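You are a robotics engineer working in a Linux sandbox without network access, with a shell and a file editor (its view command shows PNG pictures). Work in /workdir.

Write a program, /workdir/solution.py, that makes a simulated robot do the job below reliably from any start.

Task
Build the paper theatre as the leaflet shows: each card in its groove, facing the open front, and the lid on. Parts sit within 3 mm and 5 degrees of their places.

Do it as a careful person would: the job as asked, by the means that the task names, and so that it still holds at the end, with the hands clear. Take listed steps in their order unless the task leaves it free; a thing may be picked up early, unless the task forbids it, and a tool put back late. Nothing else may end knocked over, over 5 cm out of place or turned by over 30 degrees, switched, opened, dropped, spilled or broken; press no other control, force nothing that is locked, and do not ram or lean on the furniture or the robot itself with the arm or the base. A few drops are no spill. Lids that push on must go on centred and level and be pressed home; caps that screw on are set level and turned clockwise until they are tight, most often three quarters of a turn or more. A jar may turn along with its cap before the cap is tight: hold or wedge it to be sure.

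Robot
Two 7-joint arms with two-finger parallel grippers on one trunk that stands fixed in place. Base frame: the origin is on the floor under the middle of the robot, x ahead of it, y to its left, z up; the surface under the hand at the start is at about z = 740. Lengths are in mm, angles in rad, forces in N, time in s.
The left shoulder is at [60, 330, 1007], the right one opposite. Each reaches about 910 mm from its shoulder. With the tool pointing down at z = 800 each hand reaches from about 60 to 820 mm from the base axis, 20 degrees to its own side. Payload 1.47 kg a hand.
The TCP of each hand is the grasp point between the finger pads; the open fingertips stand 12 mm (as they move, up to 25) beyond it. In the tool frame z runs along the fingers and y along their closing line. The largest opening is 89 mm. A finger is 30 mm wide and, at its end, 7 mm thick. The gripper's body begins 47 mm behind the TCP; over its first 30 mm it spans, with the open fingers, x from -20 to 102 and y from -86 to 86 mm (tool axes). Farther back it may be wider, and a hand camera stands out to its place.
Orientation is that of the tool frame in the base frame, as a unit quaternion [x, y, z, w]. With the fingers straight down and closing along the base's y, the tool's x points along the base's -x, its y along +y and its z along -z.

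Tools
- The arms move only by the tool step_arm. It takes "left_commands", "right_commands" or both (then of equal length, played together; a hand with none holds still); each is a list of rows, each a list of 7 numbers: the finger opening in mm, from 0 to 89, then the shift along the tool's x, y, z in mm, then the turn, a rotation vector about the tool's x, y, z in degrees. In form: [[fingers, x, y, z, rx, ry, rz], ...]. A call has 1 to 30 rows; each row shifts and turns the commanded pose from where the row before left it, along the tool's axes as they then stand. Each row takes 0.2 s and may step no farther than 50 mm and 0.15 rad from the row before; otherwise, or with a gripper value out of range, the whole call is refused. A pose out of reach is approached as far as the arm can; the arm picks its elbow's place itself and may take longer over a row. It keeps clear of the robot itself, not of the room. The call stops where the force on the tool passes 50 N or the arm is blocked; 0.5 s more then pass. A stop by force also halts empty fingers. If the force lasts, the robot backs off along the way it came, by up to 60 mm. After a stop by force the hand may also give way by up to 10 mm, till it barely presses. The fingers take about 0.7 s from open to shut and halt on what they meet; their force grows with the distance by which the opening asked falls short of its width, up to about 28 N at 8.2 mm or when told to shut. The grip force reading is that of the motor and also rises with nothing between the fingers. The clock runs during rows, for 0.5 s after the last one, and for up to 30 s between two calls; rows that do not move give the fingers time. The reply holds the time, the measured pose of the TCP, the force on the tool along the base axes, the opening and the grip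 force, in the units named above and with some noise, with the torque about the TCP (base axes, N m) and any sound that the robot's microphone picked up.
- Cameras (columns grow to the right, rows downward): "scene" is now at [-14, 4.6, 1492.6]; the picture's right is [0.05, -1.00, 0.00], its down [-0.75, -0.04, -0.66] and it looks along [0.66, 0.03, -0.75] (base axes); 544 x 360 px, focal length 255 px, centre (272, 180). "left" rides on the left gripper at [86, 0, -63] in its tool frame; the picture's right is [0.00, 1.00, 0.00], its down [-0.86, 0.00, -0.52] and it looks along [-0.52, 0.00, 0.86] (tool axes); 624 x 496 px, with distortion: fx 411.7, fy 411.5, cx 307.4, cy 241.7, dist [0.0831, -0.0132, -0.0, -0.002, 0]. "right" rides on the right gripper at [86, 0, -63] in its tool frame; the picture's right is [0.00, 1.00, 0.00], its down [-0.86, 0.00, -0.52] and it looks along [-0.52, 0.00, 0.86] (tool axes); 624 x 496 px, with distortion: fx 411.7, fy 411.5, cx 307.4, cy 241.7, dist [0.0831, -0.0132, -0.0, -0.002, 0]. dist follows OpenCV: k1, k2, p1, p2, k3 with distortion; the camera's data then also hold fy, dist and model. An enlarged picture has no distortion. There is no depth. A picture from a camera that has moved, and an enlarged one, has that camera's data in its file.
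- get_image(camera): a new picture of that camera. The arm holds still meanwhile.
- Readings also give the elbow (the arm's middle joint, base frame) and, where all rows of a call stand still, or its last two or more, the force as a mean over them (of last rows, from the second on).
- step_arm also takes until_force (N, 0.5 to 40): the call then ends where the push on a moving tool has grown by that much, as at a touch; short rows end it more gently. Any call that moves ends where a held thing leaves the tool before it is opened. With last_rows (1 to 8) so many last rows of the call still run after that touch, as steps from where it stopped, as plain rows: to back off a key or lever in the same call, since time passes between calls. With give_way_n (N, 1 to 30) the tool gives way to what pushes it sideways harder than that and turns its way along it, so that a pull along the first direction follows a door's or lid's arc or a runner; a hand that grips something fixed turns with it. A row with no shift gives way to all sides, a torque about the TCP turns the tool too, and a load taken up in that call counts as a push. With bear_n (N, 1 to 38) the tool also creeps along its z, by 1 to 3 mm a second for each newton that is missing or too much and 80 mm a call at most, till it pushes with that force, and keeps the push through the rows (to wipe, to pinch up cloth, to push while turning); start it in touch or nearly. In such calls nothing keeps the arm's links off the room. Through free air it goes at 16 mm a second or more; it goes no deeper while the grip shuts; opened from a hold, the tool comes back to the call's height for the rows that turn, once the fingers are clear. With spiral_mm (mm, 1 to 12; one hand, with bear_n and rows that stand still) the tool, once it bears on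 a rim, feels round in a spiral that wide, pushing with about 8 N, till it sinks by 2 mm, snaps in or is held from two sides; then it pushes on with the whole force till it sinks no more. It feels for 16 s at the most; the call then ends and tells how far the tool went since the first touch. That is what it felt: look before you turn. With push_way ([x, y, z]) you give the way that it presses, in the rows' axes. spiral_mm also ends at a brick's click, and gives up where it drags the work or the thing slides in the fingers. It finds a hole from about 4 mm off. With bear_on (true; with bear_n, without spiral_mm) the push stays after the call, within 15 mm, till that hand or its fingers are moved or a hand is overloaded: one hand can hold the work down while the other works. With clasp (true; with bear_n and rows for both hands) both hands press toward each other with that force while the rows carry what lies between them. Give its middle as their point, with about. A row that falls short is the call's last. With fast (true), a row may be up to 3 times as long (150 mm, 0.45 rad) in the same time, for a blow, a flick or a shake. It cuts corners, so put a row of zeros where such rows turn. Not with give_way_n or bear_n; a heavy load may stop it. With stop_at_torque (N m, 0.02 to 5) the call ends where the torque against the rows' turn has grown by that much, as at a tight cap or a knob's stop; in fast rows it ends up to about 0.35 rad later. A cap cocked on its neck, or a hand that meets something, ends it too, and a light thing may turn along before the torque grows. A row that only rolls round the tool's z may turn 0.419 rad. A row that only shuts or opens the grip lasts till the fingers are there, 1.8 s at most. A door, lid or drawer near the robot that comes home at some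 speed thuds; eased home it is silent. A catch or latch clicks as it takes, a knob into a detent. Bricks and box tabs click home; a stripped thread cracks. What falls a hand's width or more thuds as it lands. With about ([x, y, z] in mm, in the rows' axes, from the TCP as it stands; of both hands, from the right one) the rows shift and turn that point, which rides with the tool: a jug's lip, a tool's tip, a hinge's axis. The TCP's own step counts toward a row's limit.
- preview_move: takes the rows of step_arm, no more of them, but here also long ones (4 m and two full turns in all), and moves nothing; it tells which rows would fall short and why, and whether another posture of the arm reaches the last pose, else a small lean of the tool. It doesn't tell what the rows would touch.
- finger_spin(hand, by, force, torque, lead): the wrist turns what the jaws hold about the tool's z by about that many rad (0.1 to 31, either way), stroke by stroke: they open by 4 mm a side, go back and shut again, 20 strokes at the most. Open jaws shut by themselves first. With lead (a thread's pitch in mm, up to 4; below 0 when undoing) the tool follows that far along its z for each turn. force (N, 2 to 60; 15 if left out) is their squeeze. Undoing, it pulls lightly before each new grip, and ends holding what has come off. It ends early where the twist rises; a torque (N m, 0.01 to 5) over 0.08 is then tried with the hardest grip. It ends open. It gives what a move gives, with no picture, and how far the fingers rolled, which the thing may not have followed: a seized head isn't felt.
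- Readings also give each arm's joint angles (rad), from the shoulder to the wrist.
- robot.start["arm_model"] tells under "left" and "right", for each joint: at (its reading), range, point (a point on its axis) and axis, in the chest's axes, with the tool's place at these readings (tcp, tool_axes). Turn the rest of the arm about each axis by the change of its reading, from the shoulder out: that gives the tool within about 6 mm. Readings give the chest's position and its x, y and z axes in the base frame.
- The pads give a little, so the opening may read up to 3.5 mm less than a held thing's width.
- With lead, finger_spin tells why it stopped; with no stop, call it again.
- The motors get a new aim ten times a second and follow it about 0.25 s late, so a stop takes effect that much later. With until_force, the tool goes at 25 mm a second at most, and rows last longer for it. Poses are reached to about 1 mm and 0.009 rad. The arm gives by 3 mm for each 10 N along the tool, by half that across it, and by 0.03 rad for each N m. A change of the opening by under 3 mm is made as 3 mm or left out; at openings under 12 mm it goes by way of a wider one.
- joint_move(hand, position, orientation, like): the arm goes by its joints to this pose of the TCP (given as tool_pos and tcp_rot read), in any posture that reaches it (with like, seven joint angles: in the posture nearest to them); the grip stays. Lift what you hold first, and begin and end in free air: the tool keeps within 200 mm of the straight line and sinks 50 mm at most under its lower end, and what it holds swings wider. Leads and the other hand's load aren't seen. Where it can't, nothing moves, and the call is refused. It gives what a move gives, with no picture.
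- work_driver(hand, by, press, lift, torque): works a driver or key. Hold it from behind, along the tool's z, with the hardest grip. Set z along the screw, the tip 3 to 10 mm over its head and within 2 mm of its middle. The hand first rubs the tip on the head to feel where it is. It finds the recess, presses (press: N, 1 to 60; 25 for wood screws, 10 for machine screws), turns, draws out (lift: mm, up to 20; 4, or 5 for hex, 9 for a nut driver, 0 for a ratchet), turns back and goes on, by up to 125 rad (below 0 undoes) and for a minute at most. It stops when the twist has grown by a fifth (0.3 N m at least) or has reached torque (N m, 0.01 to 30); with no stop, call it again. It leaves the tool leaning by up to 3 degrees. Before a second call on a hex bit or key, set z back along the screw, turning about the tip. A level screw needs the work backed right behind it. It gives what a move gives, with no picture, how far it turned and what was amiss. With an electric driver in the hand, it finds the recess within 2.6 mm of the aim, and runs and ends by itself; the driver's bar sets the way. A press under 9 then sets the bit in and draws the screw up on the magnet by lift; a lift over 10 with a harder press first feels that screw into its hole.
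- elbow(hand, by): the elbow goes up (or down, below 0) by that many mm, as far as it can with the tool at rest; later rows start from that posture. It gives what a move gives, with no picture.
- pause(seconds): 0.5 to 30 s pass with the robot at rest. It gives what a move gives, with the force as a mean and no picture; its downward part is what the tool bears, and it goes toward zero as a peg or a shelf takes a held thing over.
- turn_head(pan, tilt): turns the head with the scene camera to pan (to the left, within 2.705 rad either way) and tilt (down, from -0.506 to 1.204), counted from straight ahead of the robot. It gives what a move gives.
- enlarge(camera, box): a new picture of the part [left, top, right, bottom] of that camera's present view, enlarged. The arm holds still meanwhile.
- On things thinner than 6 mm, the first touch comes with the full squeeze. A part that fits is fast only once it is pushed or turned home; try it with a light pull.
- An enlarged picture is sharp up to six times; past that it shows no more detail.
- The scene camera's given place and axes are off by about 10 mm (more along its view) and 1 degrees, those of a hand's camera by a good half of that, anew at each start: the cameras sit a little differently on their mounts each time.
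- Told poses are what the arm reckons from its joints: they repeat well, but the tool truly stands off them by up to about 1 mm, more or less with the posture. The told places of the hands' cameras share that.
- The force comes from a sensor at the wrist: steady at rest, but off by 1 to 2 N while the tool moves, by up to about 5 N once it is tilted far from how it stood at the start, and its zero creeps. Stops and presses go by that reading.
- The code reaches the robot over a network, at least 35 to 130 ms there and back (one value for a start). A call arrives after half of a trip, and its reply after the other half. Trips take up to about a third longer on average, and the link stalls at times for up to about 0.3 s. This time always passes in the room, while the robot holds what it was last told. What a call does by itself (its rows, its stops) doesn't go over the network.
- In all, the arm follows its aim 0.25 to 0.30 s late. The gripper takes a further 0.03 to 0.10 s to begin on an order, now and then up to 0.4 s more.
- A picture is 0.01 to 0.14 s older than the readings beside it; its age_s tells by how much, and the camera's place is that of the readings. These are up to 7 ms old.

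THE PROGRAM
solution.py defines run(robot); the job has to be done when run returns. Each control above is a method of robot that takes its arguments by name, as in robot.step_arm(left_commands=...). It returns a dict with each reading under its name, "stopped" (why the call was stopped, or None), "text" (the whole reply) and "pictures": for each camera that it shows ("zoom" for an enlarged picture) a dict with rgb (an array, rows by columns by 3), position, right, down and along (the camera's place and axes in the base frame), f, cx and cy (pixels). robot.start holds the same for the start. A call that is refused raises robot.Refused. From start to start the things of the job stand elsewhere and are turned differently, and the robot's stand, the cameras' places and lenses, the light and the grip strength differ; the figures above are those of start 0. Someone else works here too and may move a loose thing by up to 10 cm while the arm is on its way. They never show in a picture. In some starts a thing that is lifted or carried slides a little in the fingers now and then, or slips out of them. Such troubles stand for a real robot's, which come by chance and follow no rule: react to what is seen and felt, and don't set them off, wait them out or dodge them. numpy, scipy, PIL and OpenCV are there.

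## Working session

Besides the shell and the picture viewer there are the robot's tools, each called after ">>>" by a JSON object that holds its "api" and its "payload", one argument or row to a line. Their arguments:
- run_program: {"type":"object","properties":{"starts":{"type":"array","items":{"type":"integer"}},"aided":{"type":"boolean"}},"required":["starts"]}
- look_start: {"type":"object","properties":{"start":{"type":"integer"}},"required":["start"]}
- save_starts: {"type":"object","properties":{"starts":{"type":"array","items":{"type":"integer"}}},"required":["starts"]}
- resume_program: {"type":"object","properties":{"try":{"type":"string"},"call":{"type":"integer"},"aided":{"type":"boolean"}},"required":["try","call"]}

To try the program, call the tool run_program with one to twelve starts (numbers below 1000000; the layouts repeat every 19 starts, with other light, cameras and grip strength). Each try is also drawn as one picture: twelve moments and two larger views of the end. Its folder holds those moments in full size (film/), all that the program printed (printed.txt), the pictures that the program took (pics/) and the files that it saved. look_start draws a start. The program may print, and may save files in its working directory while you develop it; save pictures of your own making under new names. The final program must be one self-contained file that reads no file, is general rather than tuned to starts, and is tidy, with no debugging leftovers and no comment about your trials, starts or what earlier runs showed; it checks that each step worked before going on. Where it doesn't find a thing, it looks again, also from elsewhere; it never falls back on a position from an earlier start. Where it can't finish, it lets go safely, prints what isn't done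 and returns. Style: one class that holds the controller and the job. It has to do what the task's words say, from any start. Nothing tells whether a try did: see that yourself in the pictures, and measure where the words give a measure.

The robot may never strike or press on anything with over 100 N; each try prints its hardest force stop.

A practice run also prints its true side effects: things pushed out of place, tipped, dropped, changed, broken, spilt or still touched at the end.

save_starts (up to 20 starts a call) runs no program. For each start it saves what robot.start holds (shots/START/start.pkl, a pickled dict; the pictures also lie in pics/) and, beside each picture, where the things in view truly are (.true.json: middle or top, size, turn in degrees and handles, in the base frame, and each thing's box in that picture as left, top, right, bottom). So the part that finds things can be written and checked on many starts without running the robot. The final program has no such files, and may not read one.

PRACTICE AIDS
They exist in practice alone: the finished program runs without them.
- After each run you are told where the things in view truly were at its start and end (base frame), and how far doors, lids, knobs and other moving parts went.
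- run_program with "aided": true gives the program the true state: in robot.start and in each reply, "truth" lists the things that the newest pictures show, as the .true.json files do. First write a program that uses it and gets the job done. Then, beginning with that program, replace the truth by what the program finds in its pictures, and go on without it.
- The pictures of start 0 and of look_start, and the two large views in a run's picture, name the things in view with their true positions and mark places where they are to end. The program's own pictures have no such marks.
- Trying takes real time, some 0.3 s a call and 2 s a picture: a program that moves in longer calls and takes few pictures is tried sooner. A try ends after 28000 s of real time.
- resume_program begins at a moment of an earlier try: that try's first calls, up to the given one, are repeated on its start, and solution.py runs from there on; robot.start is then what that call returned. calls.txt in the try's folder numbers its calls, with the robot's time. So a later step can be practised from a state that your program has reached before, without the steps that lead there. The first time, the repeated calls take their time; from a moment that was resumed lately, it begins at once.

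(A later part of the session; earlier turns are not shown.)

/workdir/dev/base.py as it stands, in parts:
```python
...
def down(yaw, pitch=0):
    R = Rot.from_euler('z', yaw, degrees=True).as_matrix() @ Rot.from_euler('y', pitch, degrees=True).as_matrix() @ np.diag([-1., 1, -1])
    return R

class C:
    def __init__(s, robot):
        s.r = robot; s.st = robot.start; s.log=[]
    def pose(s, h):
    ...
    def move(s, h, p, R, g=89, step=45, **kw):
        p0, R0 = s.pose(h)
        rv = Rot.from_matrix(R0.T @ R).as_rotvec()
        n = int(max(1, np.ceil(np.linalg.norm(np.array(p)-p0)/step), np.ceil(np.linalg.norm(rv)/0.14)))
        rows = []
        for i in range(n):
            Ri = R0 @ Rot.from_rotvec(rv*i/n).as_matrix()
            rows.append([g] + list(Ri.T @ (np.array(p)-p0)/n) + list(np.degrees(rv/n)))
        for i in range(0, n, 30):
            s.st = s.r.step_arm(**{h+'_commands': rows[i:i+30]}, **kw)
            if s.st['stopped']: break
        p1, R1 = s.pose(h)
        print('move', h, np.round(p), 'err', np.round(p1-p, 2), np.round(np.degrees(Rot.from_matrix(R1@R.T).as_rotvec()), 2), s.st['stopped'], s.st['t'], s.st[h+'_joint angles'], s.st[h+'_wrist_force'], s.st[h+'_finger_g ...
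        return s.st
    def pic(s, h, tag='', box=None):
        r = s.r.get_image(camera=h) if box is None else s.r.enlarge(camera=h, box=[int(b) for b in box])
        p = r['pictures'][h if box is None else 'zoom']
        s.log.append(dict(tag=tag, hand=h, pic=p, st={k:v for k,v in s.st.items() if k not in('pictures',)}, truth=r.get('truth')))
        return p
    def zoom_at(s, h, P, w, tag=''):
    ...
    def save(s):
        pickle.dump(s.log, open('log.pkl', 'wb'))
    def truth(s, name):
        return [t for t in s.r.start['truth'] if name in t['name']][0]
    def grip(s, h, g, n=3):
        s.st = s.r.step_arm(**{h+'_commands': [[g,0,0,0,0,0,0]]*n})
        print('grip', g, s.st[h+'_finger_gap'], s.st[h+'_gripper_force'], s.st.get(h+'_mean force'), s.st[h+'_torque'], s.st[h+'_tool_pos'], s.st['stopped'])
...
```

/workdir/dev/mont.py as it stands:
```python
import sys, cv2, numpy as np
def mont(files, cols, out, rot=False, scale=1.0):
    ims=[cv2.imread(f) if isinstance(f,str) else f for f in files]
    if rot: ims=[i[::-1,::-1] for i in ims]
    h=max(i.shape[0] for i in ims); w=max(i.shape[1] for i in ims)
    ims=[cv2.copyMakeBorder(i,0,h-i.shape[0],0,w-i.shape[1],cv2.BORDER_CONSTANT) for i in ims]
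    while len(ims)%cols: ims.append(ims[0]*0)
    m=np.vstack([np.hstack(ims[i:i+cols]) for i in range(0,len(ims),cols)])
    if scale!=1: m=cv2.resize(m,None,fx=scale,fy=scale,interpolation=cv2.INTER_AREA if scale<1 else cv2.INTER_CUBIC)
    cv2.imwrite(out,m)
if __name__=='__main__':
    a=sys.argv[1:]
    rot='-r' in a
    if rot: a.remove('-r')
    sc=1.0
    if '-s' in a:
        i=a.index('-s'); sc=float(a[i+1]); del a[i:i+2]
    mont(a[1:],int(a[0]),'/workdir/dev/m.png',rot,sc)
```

>>> {"api": "run_program", "payload": {
  "starts": [5],
  "aided": true
}}

```text
start 5: the program ran to its end; ended at 49 s after 38 calls; force stops 0; side effects: theatre sky is still touched; picture: runs/005_start5/film.png
truly, at the start (base frame, mm): theatre case middle [712.0, 101.0, 791.0], turned 119.0 degrees; sky card middle [825.0, -277.0, 791.0], turned -83.0 degrees; mountain card middle [660.0, 320.0, 791.0], turned -93.0 degrees; pine card middle [747.0, 455.0, 791.0], turned -93.0 degrees; cottage card middle [732.0, -294.0, 791.0], turned -83.0 degrees; orchard card middle [592.0, 464.0, 791.0], turned -93.0 degrees; fence card middle [758.0, -149.0, 791.0], turned -83.0 degrees; arch card middle [818.0, 311.0, 791.0], turned -93.0 degrees; theatre lid middle [617.0, -178.0, 763.0], turned -83.0 degrees; paper theatre parts board middle [703.0, -222.0, 749.0], turned -83.0 degrees
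truly, at the end (base frame, mm): theatre case middle [485.0, 124.0, 791.0], turned 159.0 degrees; sky card middle [833.0, -278.0, 814.0], turned -83.0 degrees; mountain card middle [660.0, 320.0, 791.0], turned -93.0 degrees; pine card middle [747.0, 455.0, 791.0], turned -93.0 degrees; cottage card middle [754.0, -294.0, 791.0], turned -83.0 degrees; orchard card middle [592.0, 464.0, 791.0], turned -93.0 degrees; fence card middle [780.0, -150.0, 791.0], turned -83.0 degrees; arch card middle [818.0, 311.0, 791.0], turned -93.0 degrees; theatre lid middle [636.0, -178.0, 763.0], turned -83.0 degrees; paper theatre parts board middle [723.0, -222.0, 749.0], turned -83.0 degrees; paper theatre parts board middle [705.0, 387.0, 749.0], turned -93.0 degrees; paper theatre leaflet middle [1000.0, 130.0, 873.0], turned -90.0 degrees
 881.] err [ 1.1 -0.9  3.1] [-0.02 -0.32 -0.06] None 36.4 [2.831, -1.059, -2.337, 0.951, -0.754, 1.117, -1.34] [0.2, -0.1, 0.3] 29.5
move right [ 825. -277.  839.] err [-0.9  2.  -2.1] [0.11 0.01 0.12] None 39.8 [2.913, -1.208, -2.361, 0.78, -0.785, 1.114, -1.377] [0.1, 0.1, 0.0] 29.5
   truth [('sky card', [825.0, -277.0, 791.0], -83.0, 2), ('paper theatre parts board', [703.0, -222.0, 749.0], -83.0, 0), ('paper theatre parts board', [705.0, 387.0, 749.0], -93.0, 0)]
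grip 0 2.0 23.0 [-0.89, -0.22, 1.24] [0.0, 0.45, 0.23] [821.5, -275.0, 838.4] None
   truth [('sky card', [832.0, -276.0, 794.0], -82.0, 11), ('paper theatre parts board', [716.0, -221.0, 749.0], -82.0, 0), ('paper theatre parts board', [705.0, 387.0, 749.0], -93.0, 0)]
move right [ 824. -277.  843.] err [ 1.3 -0.2 -3.1] [-0.2  -0.18  0.  ] None 42.4 [2.915, -1.208, -2.361, 0.77, -0.789, 1.117, -1.379] [-1.3, -0.1, -0.2] 2.0
feel 1.5 21.3 [-0.54, -0.06, -1.33] [-0.4, 0.1, -1.0] [-0.01, 0.14, -0.27] [826.0, -277.3, 841.2]
   truth [('sky card', [838.0, -279.0, 797.0], -83.0, 14), ('paper theatre parts board', [725.0, -224.0, 749.0], -83.0, 0), ('paper theatre parts board', [705.0, 387.0, 749.0], -93.0, 0)]
move right [ 823. -277.  847.] err [ 0.2 -0.1 -0.8] [ 0.21 -0.07 -0.03] None 44.4 [2.904, -1.194, -2.353, 0.785, -0.784, 1.124, -1.379] [-0.2, 0.0, -2.8] 1.5
feel 1.5 21.8 [-0.03, 0.06, -2.84] [0.2, -0.1, -0.4] [0.01, 0.04, 0.0] [823.8, -277.3, 846.7]
   truth [('sky card', [836.0, -279.0, 804.0], -83.0, 14), ('paper theatre parts board', [723.0, -222.0, 749.0], -83.0, 0), ('paper theatre parts board', [705.0, 387.0, 749.0], -93.0, 0)]
move right [ 823. -277.  851.] err [-0.2 -0.2 -0.1] [-0.11  0.24 -0.23] None 46.2 [2.911, -1.19, -2.353, 0.77, -0.784, 1.145, -1.377] [0.2, 0.0, -0.3] 1.5
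feel 1.5 21.2 [0.2, -0.02, -0.09] [0.1, 0.0, -0.1] [0.0, 0.02, 0.01] [822.7, -276.9, 851.4]
   truth [('sky card', [834.0, -279.0, 807.0], -83.0, 14), ('paper theatre parts board', [723.0, -222.0, 749.0], -83.0, 0), ('paper theatre parts board', [705.0, 387.0, 749.0], -93.0, 0)]
move right [ 821. -277.  859.] err [-0.4  0.8  0. ] [-0.02 -0.32 -0.06] None 48.2 [2.894, -1.162, -2.344, 0.813, -0.787, 1.133, -1.365] [0.0, -0.4, -0.4] 1.5
feel 1.5 21.9 [0.13, 0.0, -0.21] [0.1, 0.0, -0.2] [0.0, 0.01, 0.01] [820.7, -276.4, 858.8]
   truth [('sky card', [833.0, -278.0, 814.0], -83.0, 14), ('paper theatre parts board', [723.0, -222.0, 749.0], -83.0, 0), ('paper theatre parts board', [705.0, 387.0, 749.0], -93.0, 0)]
```

```bash
cd /workdir; head -c 2600 runs/005_start5/printed.txt; ls runs/005_start5/pics/*.png; cd runs/005_start5/pics; python3 /workdir/dev/mont.py -s 0.66 3 $(ls *left.png *right.png | grep -v 000_)
```

```text
move right [ 450 -400 1050] err [-0.5 -0.9  0.9] [ 0.34 -0.11 -0.11] None 1.6 [1.199, -0.717, -1.009, 2.053, -0.586, 1.529, -2.791] [-0.3, 0.3, 0.3] 88.8
move left [ 500  200 1000] err [ 0.1 -0.2 -0.2] [-0.14  0.22  0.07] None 5.2 [0.686, -0.058, -0.391, 2.005, -0.021, 1.194, -0.759] [0.2, 0.2, 0.2] 88.8
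move left [665.  75. 911.] err [ 0.89 -0.66  1.6 ] [0.   0.   0.23] None 6.9 [0.607, 0.744, -0.337, 1.168, 0.237, 1.269, -0.78] [0.4, 0.3, 0.8] 40.5
move left [665.  75. 831.] err [-1.01  0.64 -1.4 ] [ 0.08 -0.31 -0.34] None 10.8 [0.607, 0.799, -0.307, 1.312, 0.246, 1.063, -0.801] [-0.1, 0.2, 0.1] 40.5
grip 0 6.0 26.0 [0.01, 0.11, 0.16] [-0.02, 0.0, 0.13] [665.0, 76.0, 829.8] None
move left [665.  75. 841.] err [-0.71  0.14 -0.1 ] [-0.08  0.31 -0.44] None 13.4 [0.599, 0.796, -0.304, 1.281, 0.244, 1.105, -0.801] [0.0, 0.1, -3.6] 6.0
feel 6.0 25.6 [-0.32, 0.13, -3.53] [-0.4, 0.0, -3.5] [-0.07, 0.1, 0.0] [664.3, 75.1, 840.9]
move left [465.  75. 841.] err [ 0.39 -0.96  0.  ] [ 0.26 -0.02 -0.02] None 23.0 [0.904, 0.222, -0.347, 2.171, 0.103, 0.766, -0.574] [-0.2, 0.2, -3.4] 6.0
move left [465.  75. 841.] err [-0.01 -0.06 -0.3 ] [-0.02 -0.11  0.27] None 24.6 [0.96, 0.222, -0.407, 2.18, 0.127, 0.759, 0.108] [0.1, 0.0, -3.6] 6.0
move left [465.  75. 831.] err [ 0.29 -0.06  0.2 ] [0.   0.   0.27] None 25.6 [1.002, 0.248, -0.45, 2.183, 0.159, 0.74, 0.084] [-0.3, 0.2, -3.6] 6.0
grip 40 40.0 0.1 [-0.28, -0.04, -0.63] [0.01, -0.04, 0.01] [465.3, 75.1, 830.8] None
move left [465.  75. 951.] err [ 0.1  0.3 -0.3] [-0.02 -0.11  0.  ] None 28.4 [1.009, 0.051, -0.456, 2.037, 0.024, 1.058, 0.178] [-0.2, 0.1, -0.6] 40.0
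move left [ 450  400 1050] err [ 1.2 -0.3  0.5] [-0.24 -0.08 -0.16] None 30.8 [0.892, -0.476, -0.866, 2.072, -0.358, 1.401, -1.428] [-0.3, -0.4, -0.3] 88.8
move right [ 600 -300 1000] err [ 0.1  0.  -1.1] [-0.32 -0.02 -0.11] None 33.8 [2.272, -0.426, -2.014, 1.658, -0.401, 1.312, -1.361] [0.0, -0.3, 0.4] 88.8
move right [ 805. -277.  881.] err [ 1.1 -0.9  3.1] [-0.02 -0.32 -0.06] None 36.4 [2.831, -1.059, -2.337, 0.951, -0.754, 1.117, -1.34] [0.2, -0.1, 0.3] 29.5
move right [ 825. -277.  839.] err [-0.9  2.  -2.1] [0.11 0.01 0.12] None 39.8 [2.913, -1.208, -2.361, 0.78, -0.785, 1.114, -1.377] [0.1, 0.1, 0.0] 29.5
   truth [('sky card', [825.0, -277.0, 791.0], -83.0, 2), ('paper theatre parts board', [703.0, -222.0, 749.0], -83.0, 0), ('paper theatre parts board', [705.0, 387.0, 749.0], -93.0, 0)]
grip 0 2.0 23.0 [-0.89, -0.22, 1.24] [0.0, 0.45, 0.23] [821.5, -275.0, 838.4] None
   truth [('sky card', [832.0, -276.0, 794.0], -82.0, 11), ('paper theatre parts runs/005_start5/pics/000_left.png
runs/005_start5/pics/000_right.png
runs/005_start5/pics/000_scene.png
runs/005_start5/pics/005_left.png
runs/005_start5/pics/009_left.png
runs/005_start5/pics/016_left.png
runs/005_start5/pics/024_right.png
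runs/005_start5/pics/027_right.png
runs/005_start5/pics/028_scene.png
runs/005_start5/pics/030_right.png
runs/005_start5/pics/031_scene.png
runs/005_start5/pics/034_scene.png
runs/005_start5/pics/037_scene.png
runs/005_start5/pics/040_scene.png
runs/005_start5/pics/043_scene.png
runs/005_start5/pics/044_right.png
```

View /workdir/dev/m.png

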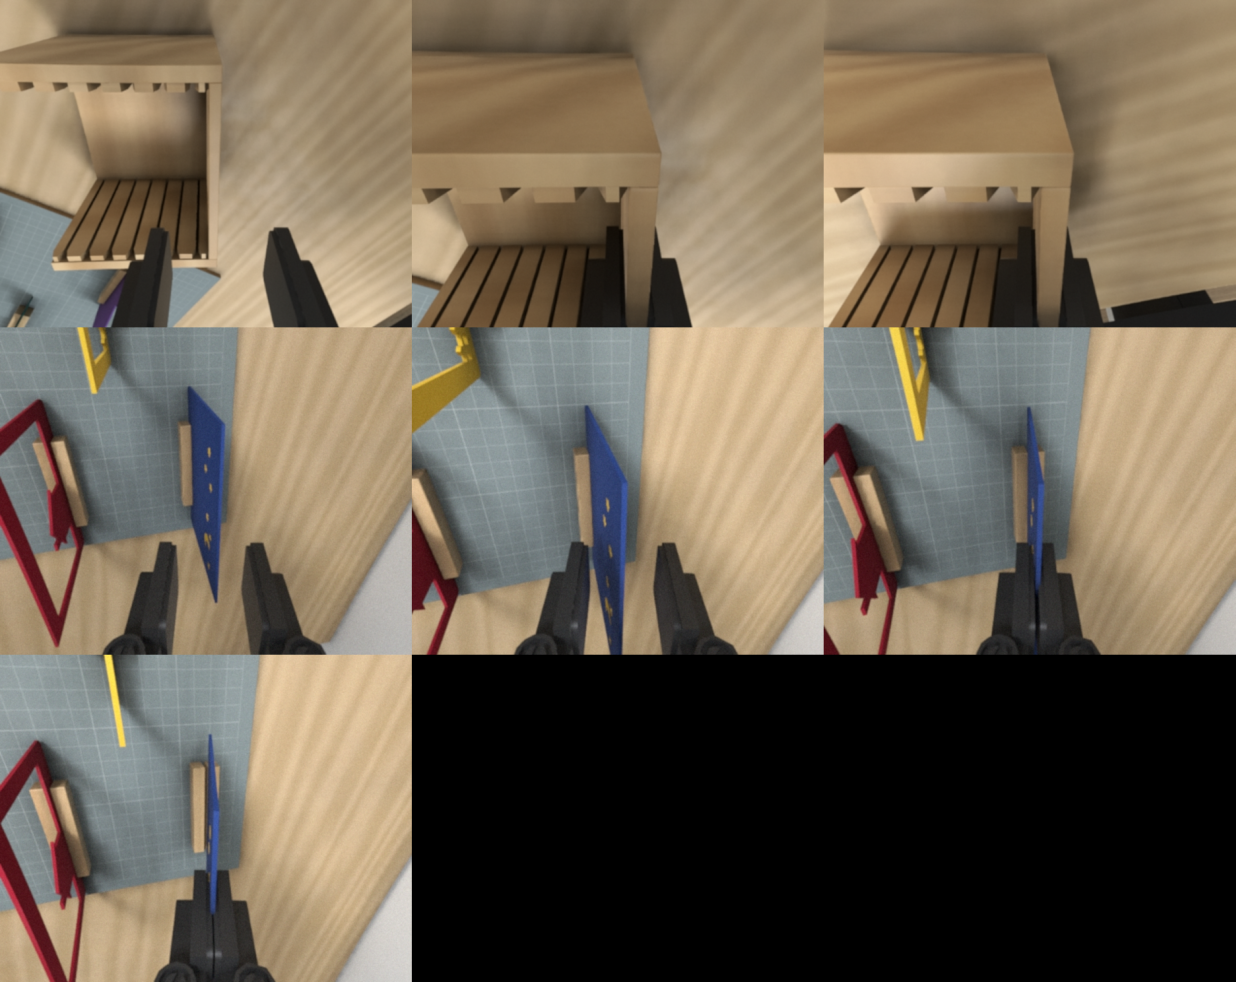

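```bash
cd /workdir/dev; python3 - <<'EOF'
s=open('base.py').read()
s=s.replace("        for i in range(0, n, 30):","        rows += [[g,0,0,0,0,0,0]]*3\n        for i in range(0, len(rows), 30):")
s=s.replace("print('move', h,","if s.v: print('move', h,").replace("s.log=[]","s.log=[]; s.v=True")
open('base.py','w').write(s)
EOF
cat > e4.py <<'EOF'
def run(robot):
    c = C(robot)
    c.move('right', [520, -500, 1000], down(-90))
    c.move('left', [500, 200, 1000], down(90))
    cs = c.truth('case'); ctr = np.array(cs['centre']); yaw = cs['yaw']
    Rc = Rot.from_euler('z', yaw, degrees=True).as_matrix()
    g = ctr + Rc @ [0, 53.5, 0]
    ty = (yaw+180) % 360
    c.move('left', g + [0,0,120], down(ty), g=40)
    c.move('left', g + [0,0,45], down(ty), g=40)
    c.grip('left', 0)
    c.move('left', g + [0,0,55], down(ty), g=0)
    W = np.array([470, 60, 791.])
    c.move('left', W + [53.5,0,55], down(90), g=0, step=20)
    c.move('left', W + [53.5,0,44], down(90), g=0, until_force=3)
    c.grip('left', 40)
    c.move('left', W + [53.5,0,150], down(90), g=40)
    for h, sg in (('left', 1), ('right', -1)):
        for yw, off, pitch in [(90,(0,0,140),0),(90,(-50,-30*sg,170),0),(90,(50,-30*sg,110),0),(135,(0,0,150),0),(180,(0,0,150),0),(270,(0,0,150),0),(270,(0,40*sg,110),0),(30,(-30,0,150),0),(30,(-140,-80*sg,90),-20),(90,(0,-120*sg,90),-25)]:
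            c.move(h, W + off, down(yw*sg, pitch), g=89)
            c.pic(h, 'case')
            if yw in (90, 270) and off[:2] == (0,0):
                for x in (-62, 62):
                    for y in (-30, 30):
                        c.zoom_at(h, W + [y, x, 50], 220 if x*sg*(1 if yw==90 else -1) < 0 else 150, 'casez')
        c.move(h, [520, 500*sg, 1000], down(90*sg))
    c.st = robot.turn_head(pan=0.1, tilt=0.95)
    p = c.pic('scene', 'over')
    q = np.array([p['right'],p['down'],p['along']]) @ (W - p['position'])
    u, v = p['cx']+p['f']*q[0]/q[2], p['cy']+p['f']*q[1]/q[2]
    c.pic('scene', 'case', [u-45, v-30, u+45, v+30])
    for g in (89, 60, 30, 12, 0):
        c.grip('left', g); c.grip('right', g)
        c.pic('left', 'fingers'); c.pic('right', 'fingers')
    # side view of the left fingers
    c.move('left', [560, 100, 1000], down(180), g=0)
    c.move('right', [400, 0, 1010], down(0, -50), g=89)
    c.pic('right', 'side')
    c.move('left', [560, 100, 1000], down(90), g=0)
    c.pic('right', 'side')
    c.save()
EOF
cat base.py e4.py > ../solution.py
```

```text
(no output)
```

>>> {"api": "run_program", "payload": {
  "starts": [3],
  "aided": true
}}

```text
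start 3: the program ran to its end; ended at 89 s after 96 calls; force stops 1, the hardest at 57 N; side effects: none; picture: runs/006_start3/film.png
truly, at the start (base frame, mm): theatre case middle [615.0, 78.0, 791.0], turned -67.0 degrees; sky card middle [676.0, -262.0, 791.0], turned -92.0 degrees; mountain card middle [579.0, 294.0, 791.0], turned -88.0 degrees; pine card middle [654.0, 437.0, 791.0], turned -88.0 degrees; cottage card middle [581.0, -263.0, 791.0], turned -92.0 degrees; orchard card middle [499.0, 431.0, 791.0], turned -88.0 degrees; fence card middle [631.0, -125.0, 791.0], turned -92.0 degrees; arch card middle [737.0, 300.0, 791.0], turned -88.0 degrees; theatre lid middle [487.0, -129.0, 763.0], turned -92.0 degrees; paper theatre parts board middle [565.0, -188.0, 749.0], turned -92.0 degrees; paper theatre parts board middle [618.0, 366.0, 749.0], turned -88.0 degrees
truly, at the end (base frame, mm): theatre case middle [470.0, 59.0, 791.0], turned -90.0 degrees; sky card middle [676.0, -262.0, 791.0], turned -92.0 degrees; mountain card middle [579.0, 294.0, 791.0], turned -88.0 degrees; pine card middle [654.0, 437.0, 791.0], turned -88.0 degrees; cottage card middle [581.0, -263.0, 791.0], turned -92.0 degrees; orchard card middle [499.0, 431.0, 791.0], turned -88.0 degrees; fence card middle [631.0, -125.0, 791.0], turned -92.0 degrees; arch card middle [737.0, 300.0, 791.0], turned -88.0 degrees; theatre lid middle [487.0, -129.0, 763.0], turned -92.0 degrees; paper theatre parts board middle [565.0, -188.0, 749.0], turned -92.0 degrees; paper theatre parts board middle [618.0, 366.0, 749.0], turned -88.0 degrees
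1.805, -0.675, 1.22, -0.328] [15.9, -36.7, -2.3] 88.8
move right [470.  60. 941.] err [  4.4 -45.6   0.7] [ 5.9  -2.38 83.59] None 56.1 [2.684, -0.723, -1.728, 1.805, -0.674, 1.218, -0.328] [16.2, -36.7, -2.3] 88.8
move right [470.  60. 941.] err [  3.9 -44.7   1.1] [  3.44  -8.1  172.88] None 57.1 [2.69, -0.723, -1.731, 1.801, -0.672, 1.22, -0.319] [15.4, -37.1, -2.7] 88.8
move right [470.  20. 901.] err [ 0.1  4.2 43.6] [  1.89  -5.68 166.  ] None 59.1 [2.803, -0.539, -1.909, 1.803, -0.496, 1.147, -0.288] [16.8, -17.0, 1.1] 88.8
move right [440.  60. 941.] err [ 29.6 -35.9   3.2] [  2.53   3.27 -73.87] None 60.1 [2.808, -0.541, -1.913, 1.799, -0.496, 1.152, -0.286] [14.8, -18.0, 1.2] 88.8
move right [330. 140. 881.] err [ 139.6 -116.    63.2] [ 22.16  11.68 -73.15] None 61.1 [2.808, -0.543, -1.913, 1.798, -0.496, 1.154, -0.286] [14.9, -18.2, 1.2] 88.8
move right [470. 180. 881.] err [  -0.4 -156.    63.1] [ 28.37  -1.52 -14.04] None 62.1 [2.808, -0.543, -1.913, 1.798, -0.496, 1.154, -0.286] [15.0, -18.3, 1.5] 88.8
move right [ 520 -500 1000] err [19.6 19.5 25.6] [-2.59 -1.78  4.13] None 65.9 [1.553, -0.696, -1.436, 1.778, -0.74, 1.473, -1.421] [0.8, -0.3, -0.2] 88.8
grip 89 88.8 0.0 [0.55, 0.0, 0.16] [0.04, 0.05, 0.0] [449.3, 113.5, 931.3] None
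grip 89 88.8 0.1 [0.5, -0.21, -0.12] [0.04, 0.1, 0.0] [539.6, -480.4, 1025.6] None
grip 60 60.0 0.1 [0.54, 0.0, 0.15] [-0.03, 0.09, -0.01] [449.3, 113.5, 931.3] None
grip 60 60.0 0.1 [0.55, -0.19, -0.1] [0.03, 0.08, -0.01] [539.5, -480.5, 1025.6] None
grip 30 30.0 0.1 [0.54, 0.0, 0.17] [0.01, 0.09, -0.01] [449.3, 113.5, 931.3] None
grip 30 30.0 0.1 [0.52, -0.21, -0.13] [0.03, 0.08, -0.01] [539.5, -480.5, 1025.6] None
grip 12 12.0 0.0 [0.55, 0.02, 0.13] [-0.01, 0.08, 0.0] [449.4, 113.5, 931.3] None
grip 12 12.0 0.0 [0.54, -0.2, -0.14] [0.04, 0.07, -0.01] [539.6, -480.4, 1025.6] None
grip 0 0.0 22.6 [0.53, 0.04, 0.1] [-0.04, 0.09, -0.01] [449.3, 113.5, 931.3] None
grip 0 0.0 22.9 [0.52, -0.19, -0.15] [0.01, 0.04, 0.0] [539.5, -480.5, 1025.6] None
move left [ 560  100 1000] err [-110.7   13.5  -68.7] [  -1.78   -5.99 -159.14] None 84.5 [1.562, 1.784, -2.169, 2.087, 1.543, 2.236, 3.058] [0.5, 0.3, 0.2] 0.0
move right [ 400    0 1010] err [ 13.8 -46.3   1.3] [ 3.79  3.7  -7.85] None 88.1 [1.689, -0.447, -0.668, 2.44, -1.237, 1.054, -1.281] [0.7, -1.2, -1.6] 88.8
move left [ 560  100 1000] err [-110.6   13.5  -68.7] [ -4.14  -2.24 -69.21] None 89.1 [1.562, 1.784, -2.169, 2.087, 1.543, 2.236, 3.058] [0.4, -0.1, 0.3] 0.0
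```

```bash
cd /workdir; head -n 28 runs/006_start3/printed.txt | cut -c1-190
```

```text
move right [ 520 -500 1000] err [0.2 0.1 0.2] [ 0.24  0.08 -0.16] None 3.6 [1.51, -0.215, -1.768, 1.88, -0.22, 1.23, -1.758] [0.2, 0.0, 0.1] 88.8
move left [ 500  200 1000] err [ 0.  -0.1 -0.3] [0.08 0.08 0.16] None 7.3 [0.501, -0.056, -0.209, 2.007, -0.012, 1.19, -1.272] [0.1, -0.2, 0.4] 88.8
move left [664.  99. 911.] err [-0.25 -0.2  -0.3 ] [-0.22 -0.13 -0.16] None 9.6 [0.485, 0.672, -0.18, 1.262, 0.122, 1.215, -0.869] [0.1, -0.2, 0.2] 40.4
move left [664.  99. 836.] err [0.15 0.1  0.9 ] [ 0.25 -0.03 -0.16] None 11.2 [0.508, 0.749, -0.202, 1.356, 0.152, 1.052, -0.888] [0.2, 0.2, 0.2] 40.4
grip 0 6.0 27.8 [0.22, 0.14, -0.03] [-0.03, 0.03, 0.04] [664.3, 98.8, 836.8] None
move left [664.  99. 846.] err [-0.05  0.2  -0.6 ] [-0.06 -0.1   0.  ] None 14.6 [0.504, 0.735, -0.201, 1.354, 0.154, 1.065, -0.888] [0.1, -0.1, -3.4] 6.0
move left [524.  60. 846.] err [ 0.3 -0.5  0.9] [-0.16  0.16  0.16] None 17.4 [0.616, 0.365, -0.098, 1.93, 0.052, 0.85, -1.079] [0.4, -0.1, -3.2] 6.0
move left [524.  60. 835.] err [-0.4 -0.5  2.1] [-0.08  0.41  0.16] stopped in row 2 (left hand): the force on the tool changed by as much as was asked; the commanded pose now lies on the ro
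grip 40 40.0 0.0 [0.02, -0.13, 0.24] [0.0, 0.02, 0.0] [523.1, 59.5, 837.0] None
move left [524.  60. 941.] err [-0.1  0.2  0.9] [-0.   -0.16  0.16] None 22.3 [0.607, 0.239, -0.087, 1.817, 0.021, 1.084, -1.054] [-0.1, 0.2, 0.2] 40.0
move left [470.  60. 931.] err [ 0.   0.1 -1. ] [-0.   -0.16 -0.16] None 24.0 [0.641, 0.105, -0.059, 2.025, 0.005, 1.009, -0.995] [0.7, -0.1, 0.3] 88.8
move left [420.  30. 961.] err [0.2 0.  0.6] [0.   0.32 0.  ] None 26.4 [0.695, 0.007, -0.002, 2.049, 0.003, 1.089, -0.881] [0.6, 0.2, 0.3] 88.8
move left [520.  30. 901.] err [ 0.1 -0.2 -0.2] [-0.24 -0.08  0.08] None 28.4 [0.613, 0.323, -0.04, 1.82, 0.017, 0.995, -1.004] [0.5, -0.1, 0.7] 88.8
move left [470.  60. 941.] err [ 0.1 -0.1  0.4] [-0.11  0.04 -0.03] None 31.0 [0.677, 0.094, -0.098, 2.005, 0.012, 1.042, -0.215] [0.0, -0.4, 0.4] 88.8
move left [470.  60. 941.] err [-0.4  0.3  0.3] [ 0.46 -0.11 -0.23] None 33.6 [0.698, 0.096, -0.117, 2.004, 0.005, 1.047, 0.576] [0.7, 0.0, 0.4] 88.8
move left [470.  60. 941.] err [-0.3 -0.5  0.2] [-0.16  0.    0.16] None 37.6 [0.737, 0.094, -0.159, 2.007, 0.021, 1.04, 2.143] [0.3, -0.6, 0.1] 88.8
move left [470. 100. 901.] err [ 0.2  0.1 -0.5] [-0.16  0.    0.16] None 40.1 [0.693, 0.079, -0.187, 2.15, 0.023, 0.913, 2.068] [0.3, -0.4, 0.4] 88.8
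move left [440.  60. 941.] err [ 4.   5.2 -5.6] [  0.33   0.09 -17.37] None 44.2 [1.604, 1.806, -2.203, 1.974, 1.55, 2.239, 3.06] [0.5, -0.5, 0.3] 88.8
move left [330. -20. 881.] err [114.3  86.1  54.1] [ -7.13  18.86 -17.04] None 45.3 [1.602, 1.803, -2.201, 1.974, 1.548, 2.239, 3.058] [0.3, -0.5, 0.2] 88.8
move left [470. -60. 881.] err [-25.7 126.1  54.1] [-20.98  17.09 -75.89] None 46.3 [1.602, 1.805, -2.201, 1.974, 1.548, 2.239, 3.058] [0.2, -0.6, 0.4] 88.8
move left [ 520  500 1000] err [ -73.5 -412.5  -63.8] [  0.35   0.7  -73.79] None 47.3 [1.576, 1.812, -2.208, 2.002, 1.525, 2.246, 3.06] [0.3, 0.3, 0.1] 88.8
move right [470.  60. 931.] err [ 18.8 -73.7   4.7] [ 7.14  0.65 -1.7 ] stopped in row 13 (left hand): the force on the tool passed its limit at 57 N (the readings are from after the stop) (
move right [420.  90. 961.] err [ 55.9 -76.7 -19.8] [ 5.03  1.78 -6.33] None 53.1 [2.688, -0.719, -1.733, 1.805, -0.677, 1.22, -0.33] [15.9, -36.7, -0.8] 88.8
move right [520.  90. 901.] err [-45.4 -76.1  40.6] [ 5.35  2.11 -6.4 ] None 54.1 [2.684, -0.723, -1.73, 1.805, -0.675, 1.22, -0.328] [16.1, -36.6, -2.2] 88.8
move right [470.  60. 941.] err [  4.5 -45.7   0.6] [ 5.86 -0.1  38.56] None 55.1 [2.686, -0.723, -1.73, 1.805, -0.675, 1.22, -0.328] [15.9, -36.7, -2.3] 88.8
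move right [470.  60. 941.] err [  4.4 -45.6   0.7] [ 5.9  -2.38 83.59] None 56.1 [2.684, -0.723, -1.728, 1.805, -0.674, 1.218, -0.328] [16.2, -36.7, -2.3] 88.8
move right [470.  60. 941.] err [  3.9 -44.7   1.1] [  3.44  -8.1  172.88] None 57.1 [2.69, -0.723, -1.731, 1.801, -0.672, 1.22, -0.319] [15.4, -37.1, -2.7] 88.8
move right [470.  20. 901.] err [ 0.1  4.2 43.6] [  1.89  -5.68 166.  ] None 59.1 [2.803, -0.539, -1.909, 1.803, -0.496, 1.147, -0.288] [16.8, -17.0, 1.1] 88.8
```

```bash
cd /workdir/dev; cat > vis0.py <<'EOF'
import numpy as np, cv2, pickle
from scipy.spatial.transform import Rotation as Rot
from scipy.optimize import least_squares
def T(p=(0,0,0), rv=(0,0,0)):
    M=np.eye(4); M[:3,:3]=Rot.from_rotvec(rv).as_matrix(); M[:3,3]=p; return M
def app(M,P): return P@M[:3,:3].T+M[:3,3]
def mkview(p):
    M=np.eye(4); M[:3,:3]=Rot.from_matrix(np.array([p['right'],p['down'],p['along']]).T).as_matrix(); M[:3,3]=p['position']
    return dict(img=cv2.GaussianBlur(p['rgb'].astype(np.float32),(0,0),0.7), rgb=p['rgb'], told=M, f=np.array([p['f'],p.get('fy',p['f'])]), c=np.array([p['cx'],p['cy']])-0.5, dist=np.array(p.get('dist',np.zeros(5))))
def proj(v,Q):
    x=Q[...,0]/Q[...,2]; y=Q[...,1]/Q[...,2]; r=x*x+y*y
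    k1,k2,p1,p2,k3=v['dist']; g=1+r*(k1+r*(k2+r*k3))
    return np.stack([x*g+2*p1*x*y+p2*(r+2*x*x), y*g+p1*(r+2*y*y)+2*p2*x*y],-1)*v['f']+v['c']
def hidden(P,eye,boxes):
    d=eye-P; d=d/np.linalg.norm(d,axis=1,keepdims=True); d[np.abs(d)<1e-9]=1e-9
    B=np.array(boxes); lo=(B[None,:,0]+0.25-P[:,None])/d[:,None]; hi=(B[None,:,1]-0.25-P[:,None])/d[:,None]
    a=np.minimum(lo,hi).max(2); b=np.maximum(lo,hi).min(2)
    return ((a<b)&(b>0)).any(1)
def search(v,uv,t,reach):
    n=np.stack([-t[:,1],t[:,0]],1)
    s=np.arange(-reach-1,reach+1.01,0.5); k=np.arange(-3,3.1,1.5)
    G=(uv[:,None,None]+s[None,:,None,None]*n[:,None,None]+k[None,None,:,None]*t[:,None,None]).astype(np.float32)
    pr=cv2.remap(v['img'],G.reshape(len(uv),-1,2),None,cv2.INTER_LINEAR,borderMode=cv2.BORDER_REPLICATE).reshape(len(uv),len(s),len(k),3).mean(2)
    g=np.linalg.norm(pr[:,2:]-pr[:,:-2],axis=2); s=s[1:-1]
    pk=(g[:,1:-1]>=g[:,:-2])&(g[:,1:-1]>g[:,2:])
    sc=pk*np.minimum(g[:,1:-1],12+0.2*g[:,1:-1])*np.exp(-(s[1:-1]/reach)**2*1.5)
    i=sc.argmax(1)+1; r=np.arange(len(uv))
    a,b,c=g[r,i-1],g[r,i],g[r,i+1]
    off=s[i]+0.25*(a-c)/np.minimum(a-2*b+c,-1e-6)
    return off,n,np.where(sc.max(1)>0,b,0),pr.mean(2).min(1)
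EOF
cat > dims.py <<'EOF'
from vis0 import *
import sys
from mont import mont
D0=dict(W=68.5,Wi=61.5,Wr=57.5,F=-56,B=56,Bi=50,H=103,Hr=102,Ht=94,fl=8,y0=43,pitch=14,gw=1.3,gt=2.85,r0=50,r0t=48.5,r1=-50,r1t=-48.5)
def model(d):
    globals().update(d)
    S=[]
    def seg(a,b,n): S.append((a,b,n))
    for s in (-1,1):
        seg((s*W,F,H),(s*W,B,H),14); seg((s*Wi,F,H),(s*Wi,Bi,H),14); seg((s*W,F,H),(s*Wi,F,H),2)
        seg((s*W,F,0),(s*W,F,H),10); seg((s*W,B,0),(s*W,B,H),10); seg((s*Wi,F,fl),(s*Wi,F,H),10); seg((s*W,F,0),(s*W,B,0),10)
        for k in range(7):
            y=y0-k*pitch
            for e in (-1,1):
                seg((s*Wr,y+e*gw,fl),(s*Wr,y+e*gw,Ht),6)
                seg((s*Wr,y+e*gw,Ht),(s*Wr,y+e*gt,Hr),1)
                seg((s*Wr,y+e*gt,Hr),(s*Wi,y+e*gt,Hr),1)
            if k<6:
                seg((s*Wr,y-gt,Hr),(s*Wr,y-pitch+gt,Hr),1)
                seg((s*Wr,y-gw,fl),(s*Wr,y-pitch+gw,fl),1)
        seg((s*Wr,r1,fl),(s*Wr,r1,Ht),6)
    seg((-W,B,H),(W,B,H),16); seg((-Wi,Bi,H),(Wi,Bi,H),16); seg((-W,B,0),(W,B,0),10); seg((-W,F,0),(W,F,0),10); seg((-Wi,F,fl),(Wi,F,fl),10); seg((-Wr,Bi,fl),(Wr,Bi,fl),10)
    P=[];Dv=[]
    for a,b,n in S:
        a=np.array(a,float);b=np.array(b,float)
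        for i in range(n): P.append(a+(b-a)*(i+.5)/n); Dv.append((b-a)/np.linalg.norm(b-a))
    bx=[((-W,F,0),(-Wi,B,H)),((Wi,F,0),(W,B,H)),((-W,Bi,0),(W,B,H)),((-W,F,0),(W,B,fl))]
    for s in (-1,1):
        xs=sorted((s*Wr,s*Wi))
        for k in range(-1,7):
            y=y0-k*pitch
            bx.append(((xs[0],max(y-pitch+gw,r1),0),(xs[1],min(y-gw,Bi),Ht)))
            bx.append(((xs[0],max(y-pitch+gt,r1),0),(xs[1],min(y-gt,Bi),Hr)))
    return np.array(P),np.array(Dv),bx
def draw(v,M,P,Dv,col=(0,255,0),sc=1):
    im=cv2.resize(v['rgb'][:,:,::-1],None,fx=sc,fy=sc,interpolation=cv2.INTER_CUBIC).copy()
    a=(proj(v,app(M,P-Dv))+.5)*sc-.5;b=(proj(v,app(M,P+Dv))+.5)*sc-.5
    for p,q in zip(a,b): cv2.line(im,tuple(np.round(p*16).astype(int)),tuple(np.round(q*16).astype(int)),col,1,cv2.LINE_AA,4)
    return im
if __name__=='__main__':
    log=pickle.load(open('../runs/006_start3/log.pkl','rb'))
    L=[l for l in log if l['hand']=='left' and l['tag'] in('case','casez')][:15]
    V=[mkview(l['pic']) for l in L]
    # views sharing a pose share a correction
    grp=[];gi=-1
    for l in L:
        if l['tag']=='case': gi+=1
        grp.append(gi)
    keys=['W','Wi','Wr','F','Bi','H','Hr','Ht','fl','y0','pitch','gw','gt','r1']
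    nG=gi+1
    x=np.zeros(12+6*nG+len(keys))
    case0=T((470,59.3,740),(0,0,-np.pi/2))
    def unpack(x):
        mount=T(x[:3],x[3:6]/200); case=case0@T(x[6:9],x[9:12]/200)
        d=dict(D0); 
        for i,k in enumerate(keys): d[k]+=x[12+6*nG+i]
        d['B']=-d['F']
        Ms=[np.linalg.inv(v['told']@mount@T(x[12+6*g:15+6*g],x[15+6*g:18+6*g]/200))@case for v,g in zip(V,grp)]
        return Ms,d
    for it,(reach,zoom,dim) in enumerate([(20,0,0),(14,0,0),(8,0,0),(5,0,1),(4,0,1),(8,1,1),(5,1,1),(3,1,1),(3,1,1)]):
        Ms,d=unpack(x); P,Dv,bx=model(d); obs=[]
        for v,M,l in zip(V,Ms,L):
            if l['tag']=='casez' and not zoom: obs.append(None); continue
            uv=proj(v,app(M,P)); t=proj(v,app(M,P+Dv))-uv; t/=np.linalg.norm(t,axis=1,keepdims=True)
            ok=~hidden(P,np.linalg.inv(M)[:3,3],bx)&(uv>5).all(1)&(uv<[619,491]).all(1)
            if it<2: ok&=np.abs(np.abs(P[:,0])-d['Wr'])>0.01
            idx=np.where(ok)[0]
            off,n,g,dark=search(v,uv[idx],t[idx],reach)
            k=(g>2)
            obs.append((idx[k],(uv[idx]+off[:,None]*n)[k],n[k],np.minimum(g[k]/8,1)))
        def res(x):
            Ms,d=unpack(x); P,_,_=model(d); r=[]
            for v,M,o in zip(V,Ms,obs):
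                if o is None: continue
                e=((proj(v,app(M,P[o[0]]))-o[1])*o[2]).sum(1); c=max(reach/5,.6)
                r.append(np.sign(e)*np.sqrt(np.log1p((e/c)**2))*o[3])
            r+= [x[:6]/5,x[6:12]/[3,3,.3,.3,.3,3],x[12:12+6*nG]*(5 if dim else 50),x[12+6*nG:]*(0.3 if dim else 100)]
            return np.concatenate(r)
        x=least_squares(res,x,max_nfev=8,diff_step=None,x_scale=1.0).x
        print(it,np.round(x[:12],2),{k:round(float(v),2) for k,v in unpack(x)[1].items() if k in keys})
    print(np.round(x[12:12+6*nG].reshape(-1,6),2))
    Ms,d=unpack(x); P,Dv,bx=model(d)
    ims=[]
    for v,M in zip(V,Ms):
        ok=~hidden(P,np.linalg.inv(M)[:3,3],bx); ims.append(draw(v,M,P[ok],Dv[ok]))
    mont([ims[i] for i in (0,7,1,3)],2,'m.png')
EOF
time python3 dims.py
```

```text
0 [ 0.4   2.44 -5.3  -1.99 -0.17 -1.71  0.38  0.14 -0.02  0.47 -0.08  1.8 ] {'W': 68.5, 'Wi': 61.5, 'Wr': 57.5, 'F': -56.0, 'Bi': 50.0, 'H': 103.0, 'Hr': 102.0, 'Ht': 94.0, 'fl': 8.0, 'y0': 43.0, 'pitch': 14.0, 'gw': 1.3, 'gt': 2.85, 'r1': -50.0}
1 [ 0.03  6.04 -8.69 -0.92 -0.02 -0.94  0.35  0.49 -0.04  0.   -0.47  0.59] {'W': 68.5, 'Wi': 61.5, 'Wr': 57.5, 'F': -56.0, 'Bi': 50.0, 'H': 103.0, 'Hr': 102.0, 'Ht': 94.0, 'fl': 8.0, 'y0': 43.0, 'pitch': 14.0, 'gw': 1.3, 'gt': 2.85, 'r1': -50.0}
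2 [-0.06  5.98 -9.42 -1.3   0.03 -0.68  0.18  0.11 -0.05 -0.86 -0.32  0.61] {'W': 68.51, 'Wi': 61.49, 'Wr': 57.5, 'F': -56.01, 'Bi': 50.01, 'H': 103.0, 'Hr': 102.0, 'Ht': 94.0, 'fl': 8.0, 'y0': 42.99, 'pitch': 14.02, 'gw': 1.3, 'gt': 2.85, 'r1': -50.0}
3 [-0.34  5.49 -8.32 -1.35  0.23 -0.76  0.04  0.67 -0.04 -0.21 -0.07  0.69] {'W': 68.6, 'Wi': 60.96, 'Wr': 56.38, 'F': -55.95, 'Bi': 50.17, 'H': 101.91, 'Hr': 100.61, 'Ht': 91.58, 'fl': 10.18, 'y0': 42.01, 'pitch': 14.14, 'gw': 0.96, 'gt': 2.38, 'r1': -49.11}
4 [-0.37  5.46 -8.3  -1.42  0.24 -0.77  0.05  0.75 -0.03  0.01 -0.05  0.75] {'W': 68.57, 'Wi': 60.94, 'Wr': 56.18, 'F': -55.94, 'Bi': 50.17, 'H': 101.95, 'Hr': 101.0, 'Ht': 95.25, 'fl': 10.58, 'y0': 42.05, 'pitch': 14.58, 'gw': 0.53, 'gt': 2.56, 'r1': -49.18}
5 [-0.2   5.14 -7.68 -1.47  0.07 -0.55  0.06  0.79 -0.03  0.33 -0.09  0.44] {'W': 68.55, 'Wi': 60.89, 'Wr': 56.2, 'F': -55.95, 'Bi': 50.15, 'H': 101.4, 'Hr': 100.6, 'Ht': 92.48, 'fl': 10.19, 'y0': 42.25, 'pitch': 14.82, 'gw': 0.25, 'gt': 2.75, 'r1': -49.26}
6 [-0.2   5.19 -7.9  -1.57  0.09 -0.59  0.04  0.81 -0.03  0.58 -0.03  0.46] {'W': 68.56, 'Wi': 60.91, 'Wr': 56.19, 'F': -55.94, 'Bi': 50.18, 'H': 101.66, 'Hr': 100.87, 'Ht': 90.96, 'fl': 10.56, 'y0': 42.42, 'pitch': 14.89, 'gw': 0.11, 'gt': 2.82, 'r1': -49.28}
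7 [-0.15  5.31 -8.19 -1.56  0.04 -0.43  0.04  0.76 -0.03  0.52 -0.02  0.26] {'W': 68.59, 'Wi': 60.95, 'Wr': 56.21, 'F': -55.96, 'Bi': 50.23, 'H': 101.84, 'Hr': 101.01, 'Ht': 86.2, 'fl': 10.66, 'y0': 42.86, 'pitch': 14.99, 'gw': 0.02, 'gt': 2.61, 'r1': -49.28}
8 [-0.24  5.54 -8.72 -1.51  0.1  -0.51  0.04  0.77 -0.04  0.36 -0.03  0.38] {'W': 68.66, 'Wi': 61.0, 'Wr': 56.24, 'F': -55.99, 'Bi': 50.26, 'H': 102.23, 'Hr': 101.42, 'Ht': 87.43, 'fl': 10.95, 'y0': 43.07, 'pitch': 15.02, 'gw': 0.01, 'gt': 2.41, 'r1': -49.31}
[[ 0.03 -0.13  0.01 -0.01 -0.02 -0.02]
 [ 0.    0.   -0.02 -0.01  0.13 -0.03]
 [-0.02  0.03  0.03  0.08  0.03 -0.06]
 [-0.11 -0.06  0.   -0.02  0.1  -0.09]
 [ 0.03  0.14  0.12  0.03 -0.05  0.05]
 [-0.02 -0.01 -0.06 -0.12 -0.1   0.07]
 [ 0.09  0.04 -0.1   0.06 -0.09  0.09]]
real	0m19.738s
user	0m26.691s
sys	0m0.192s
```

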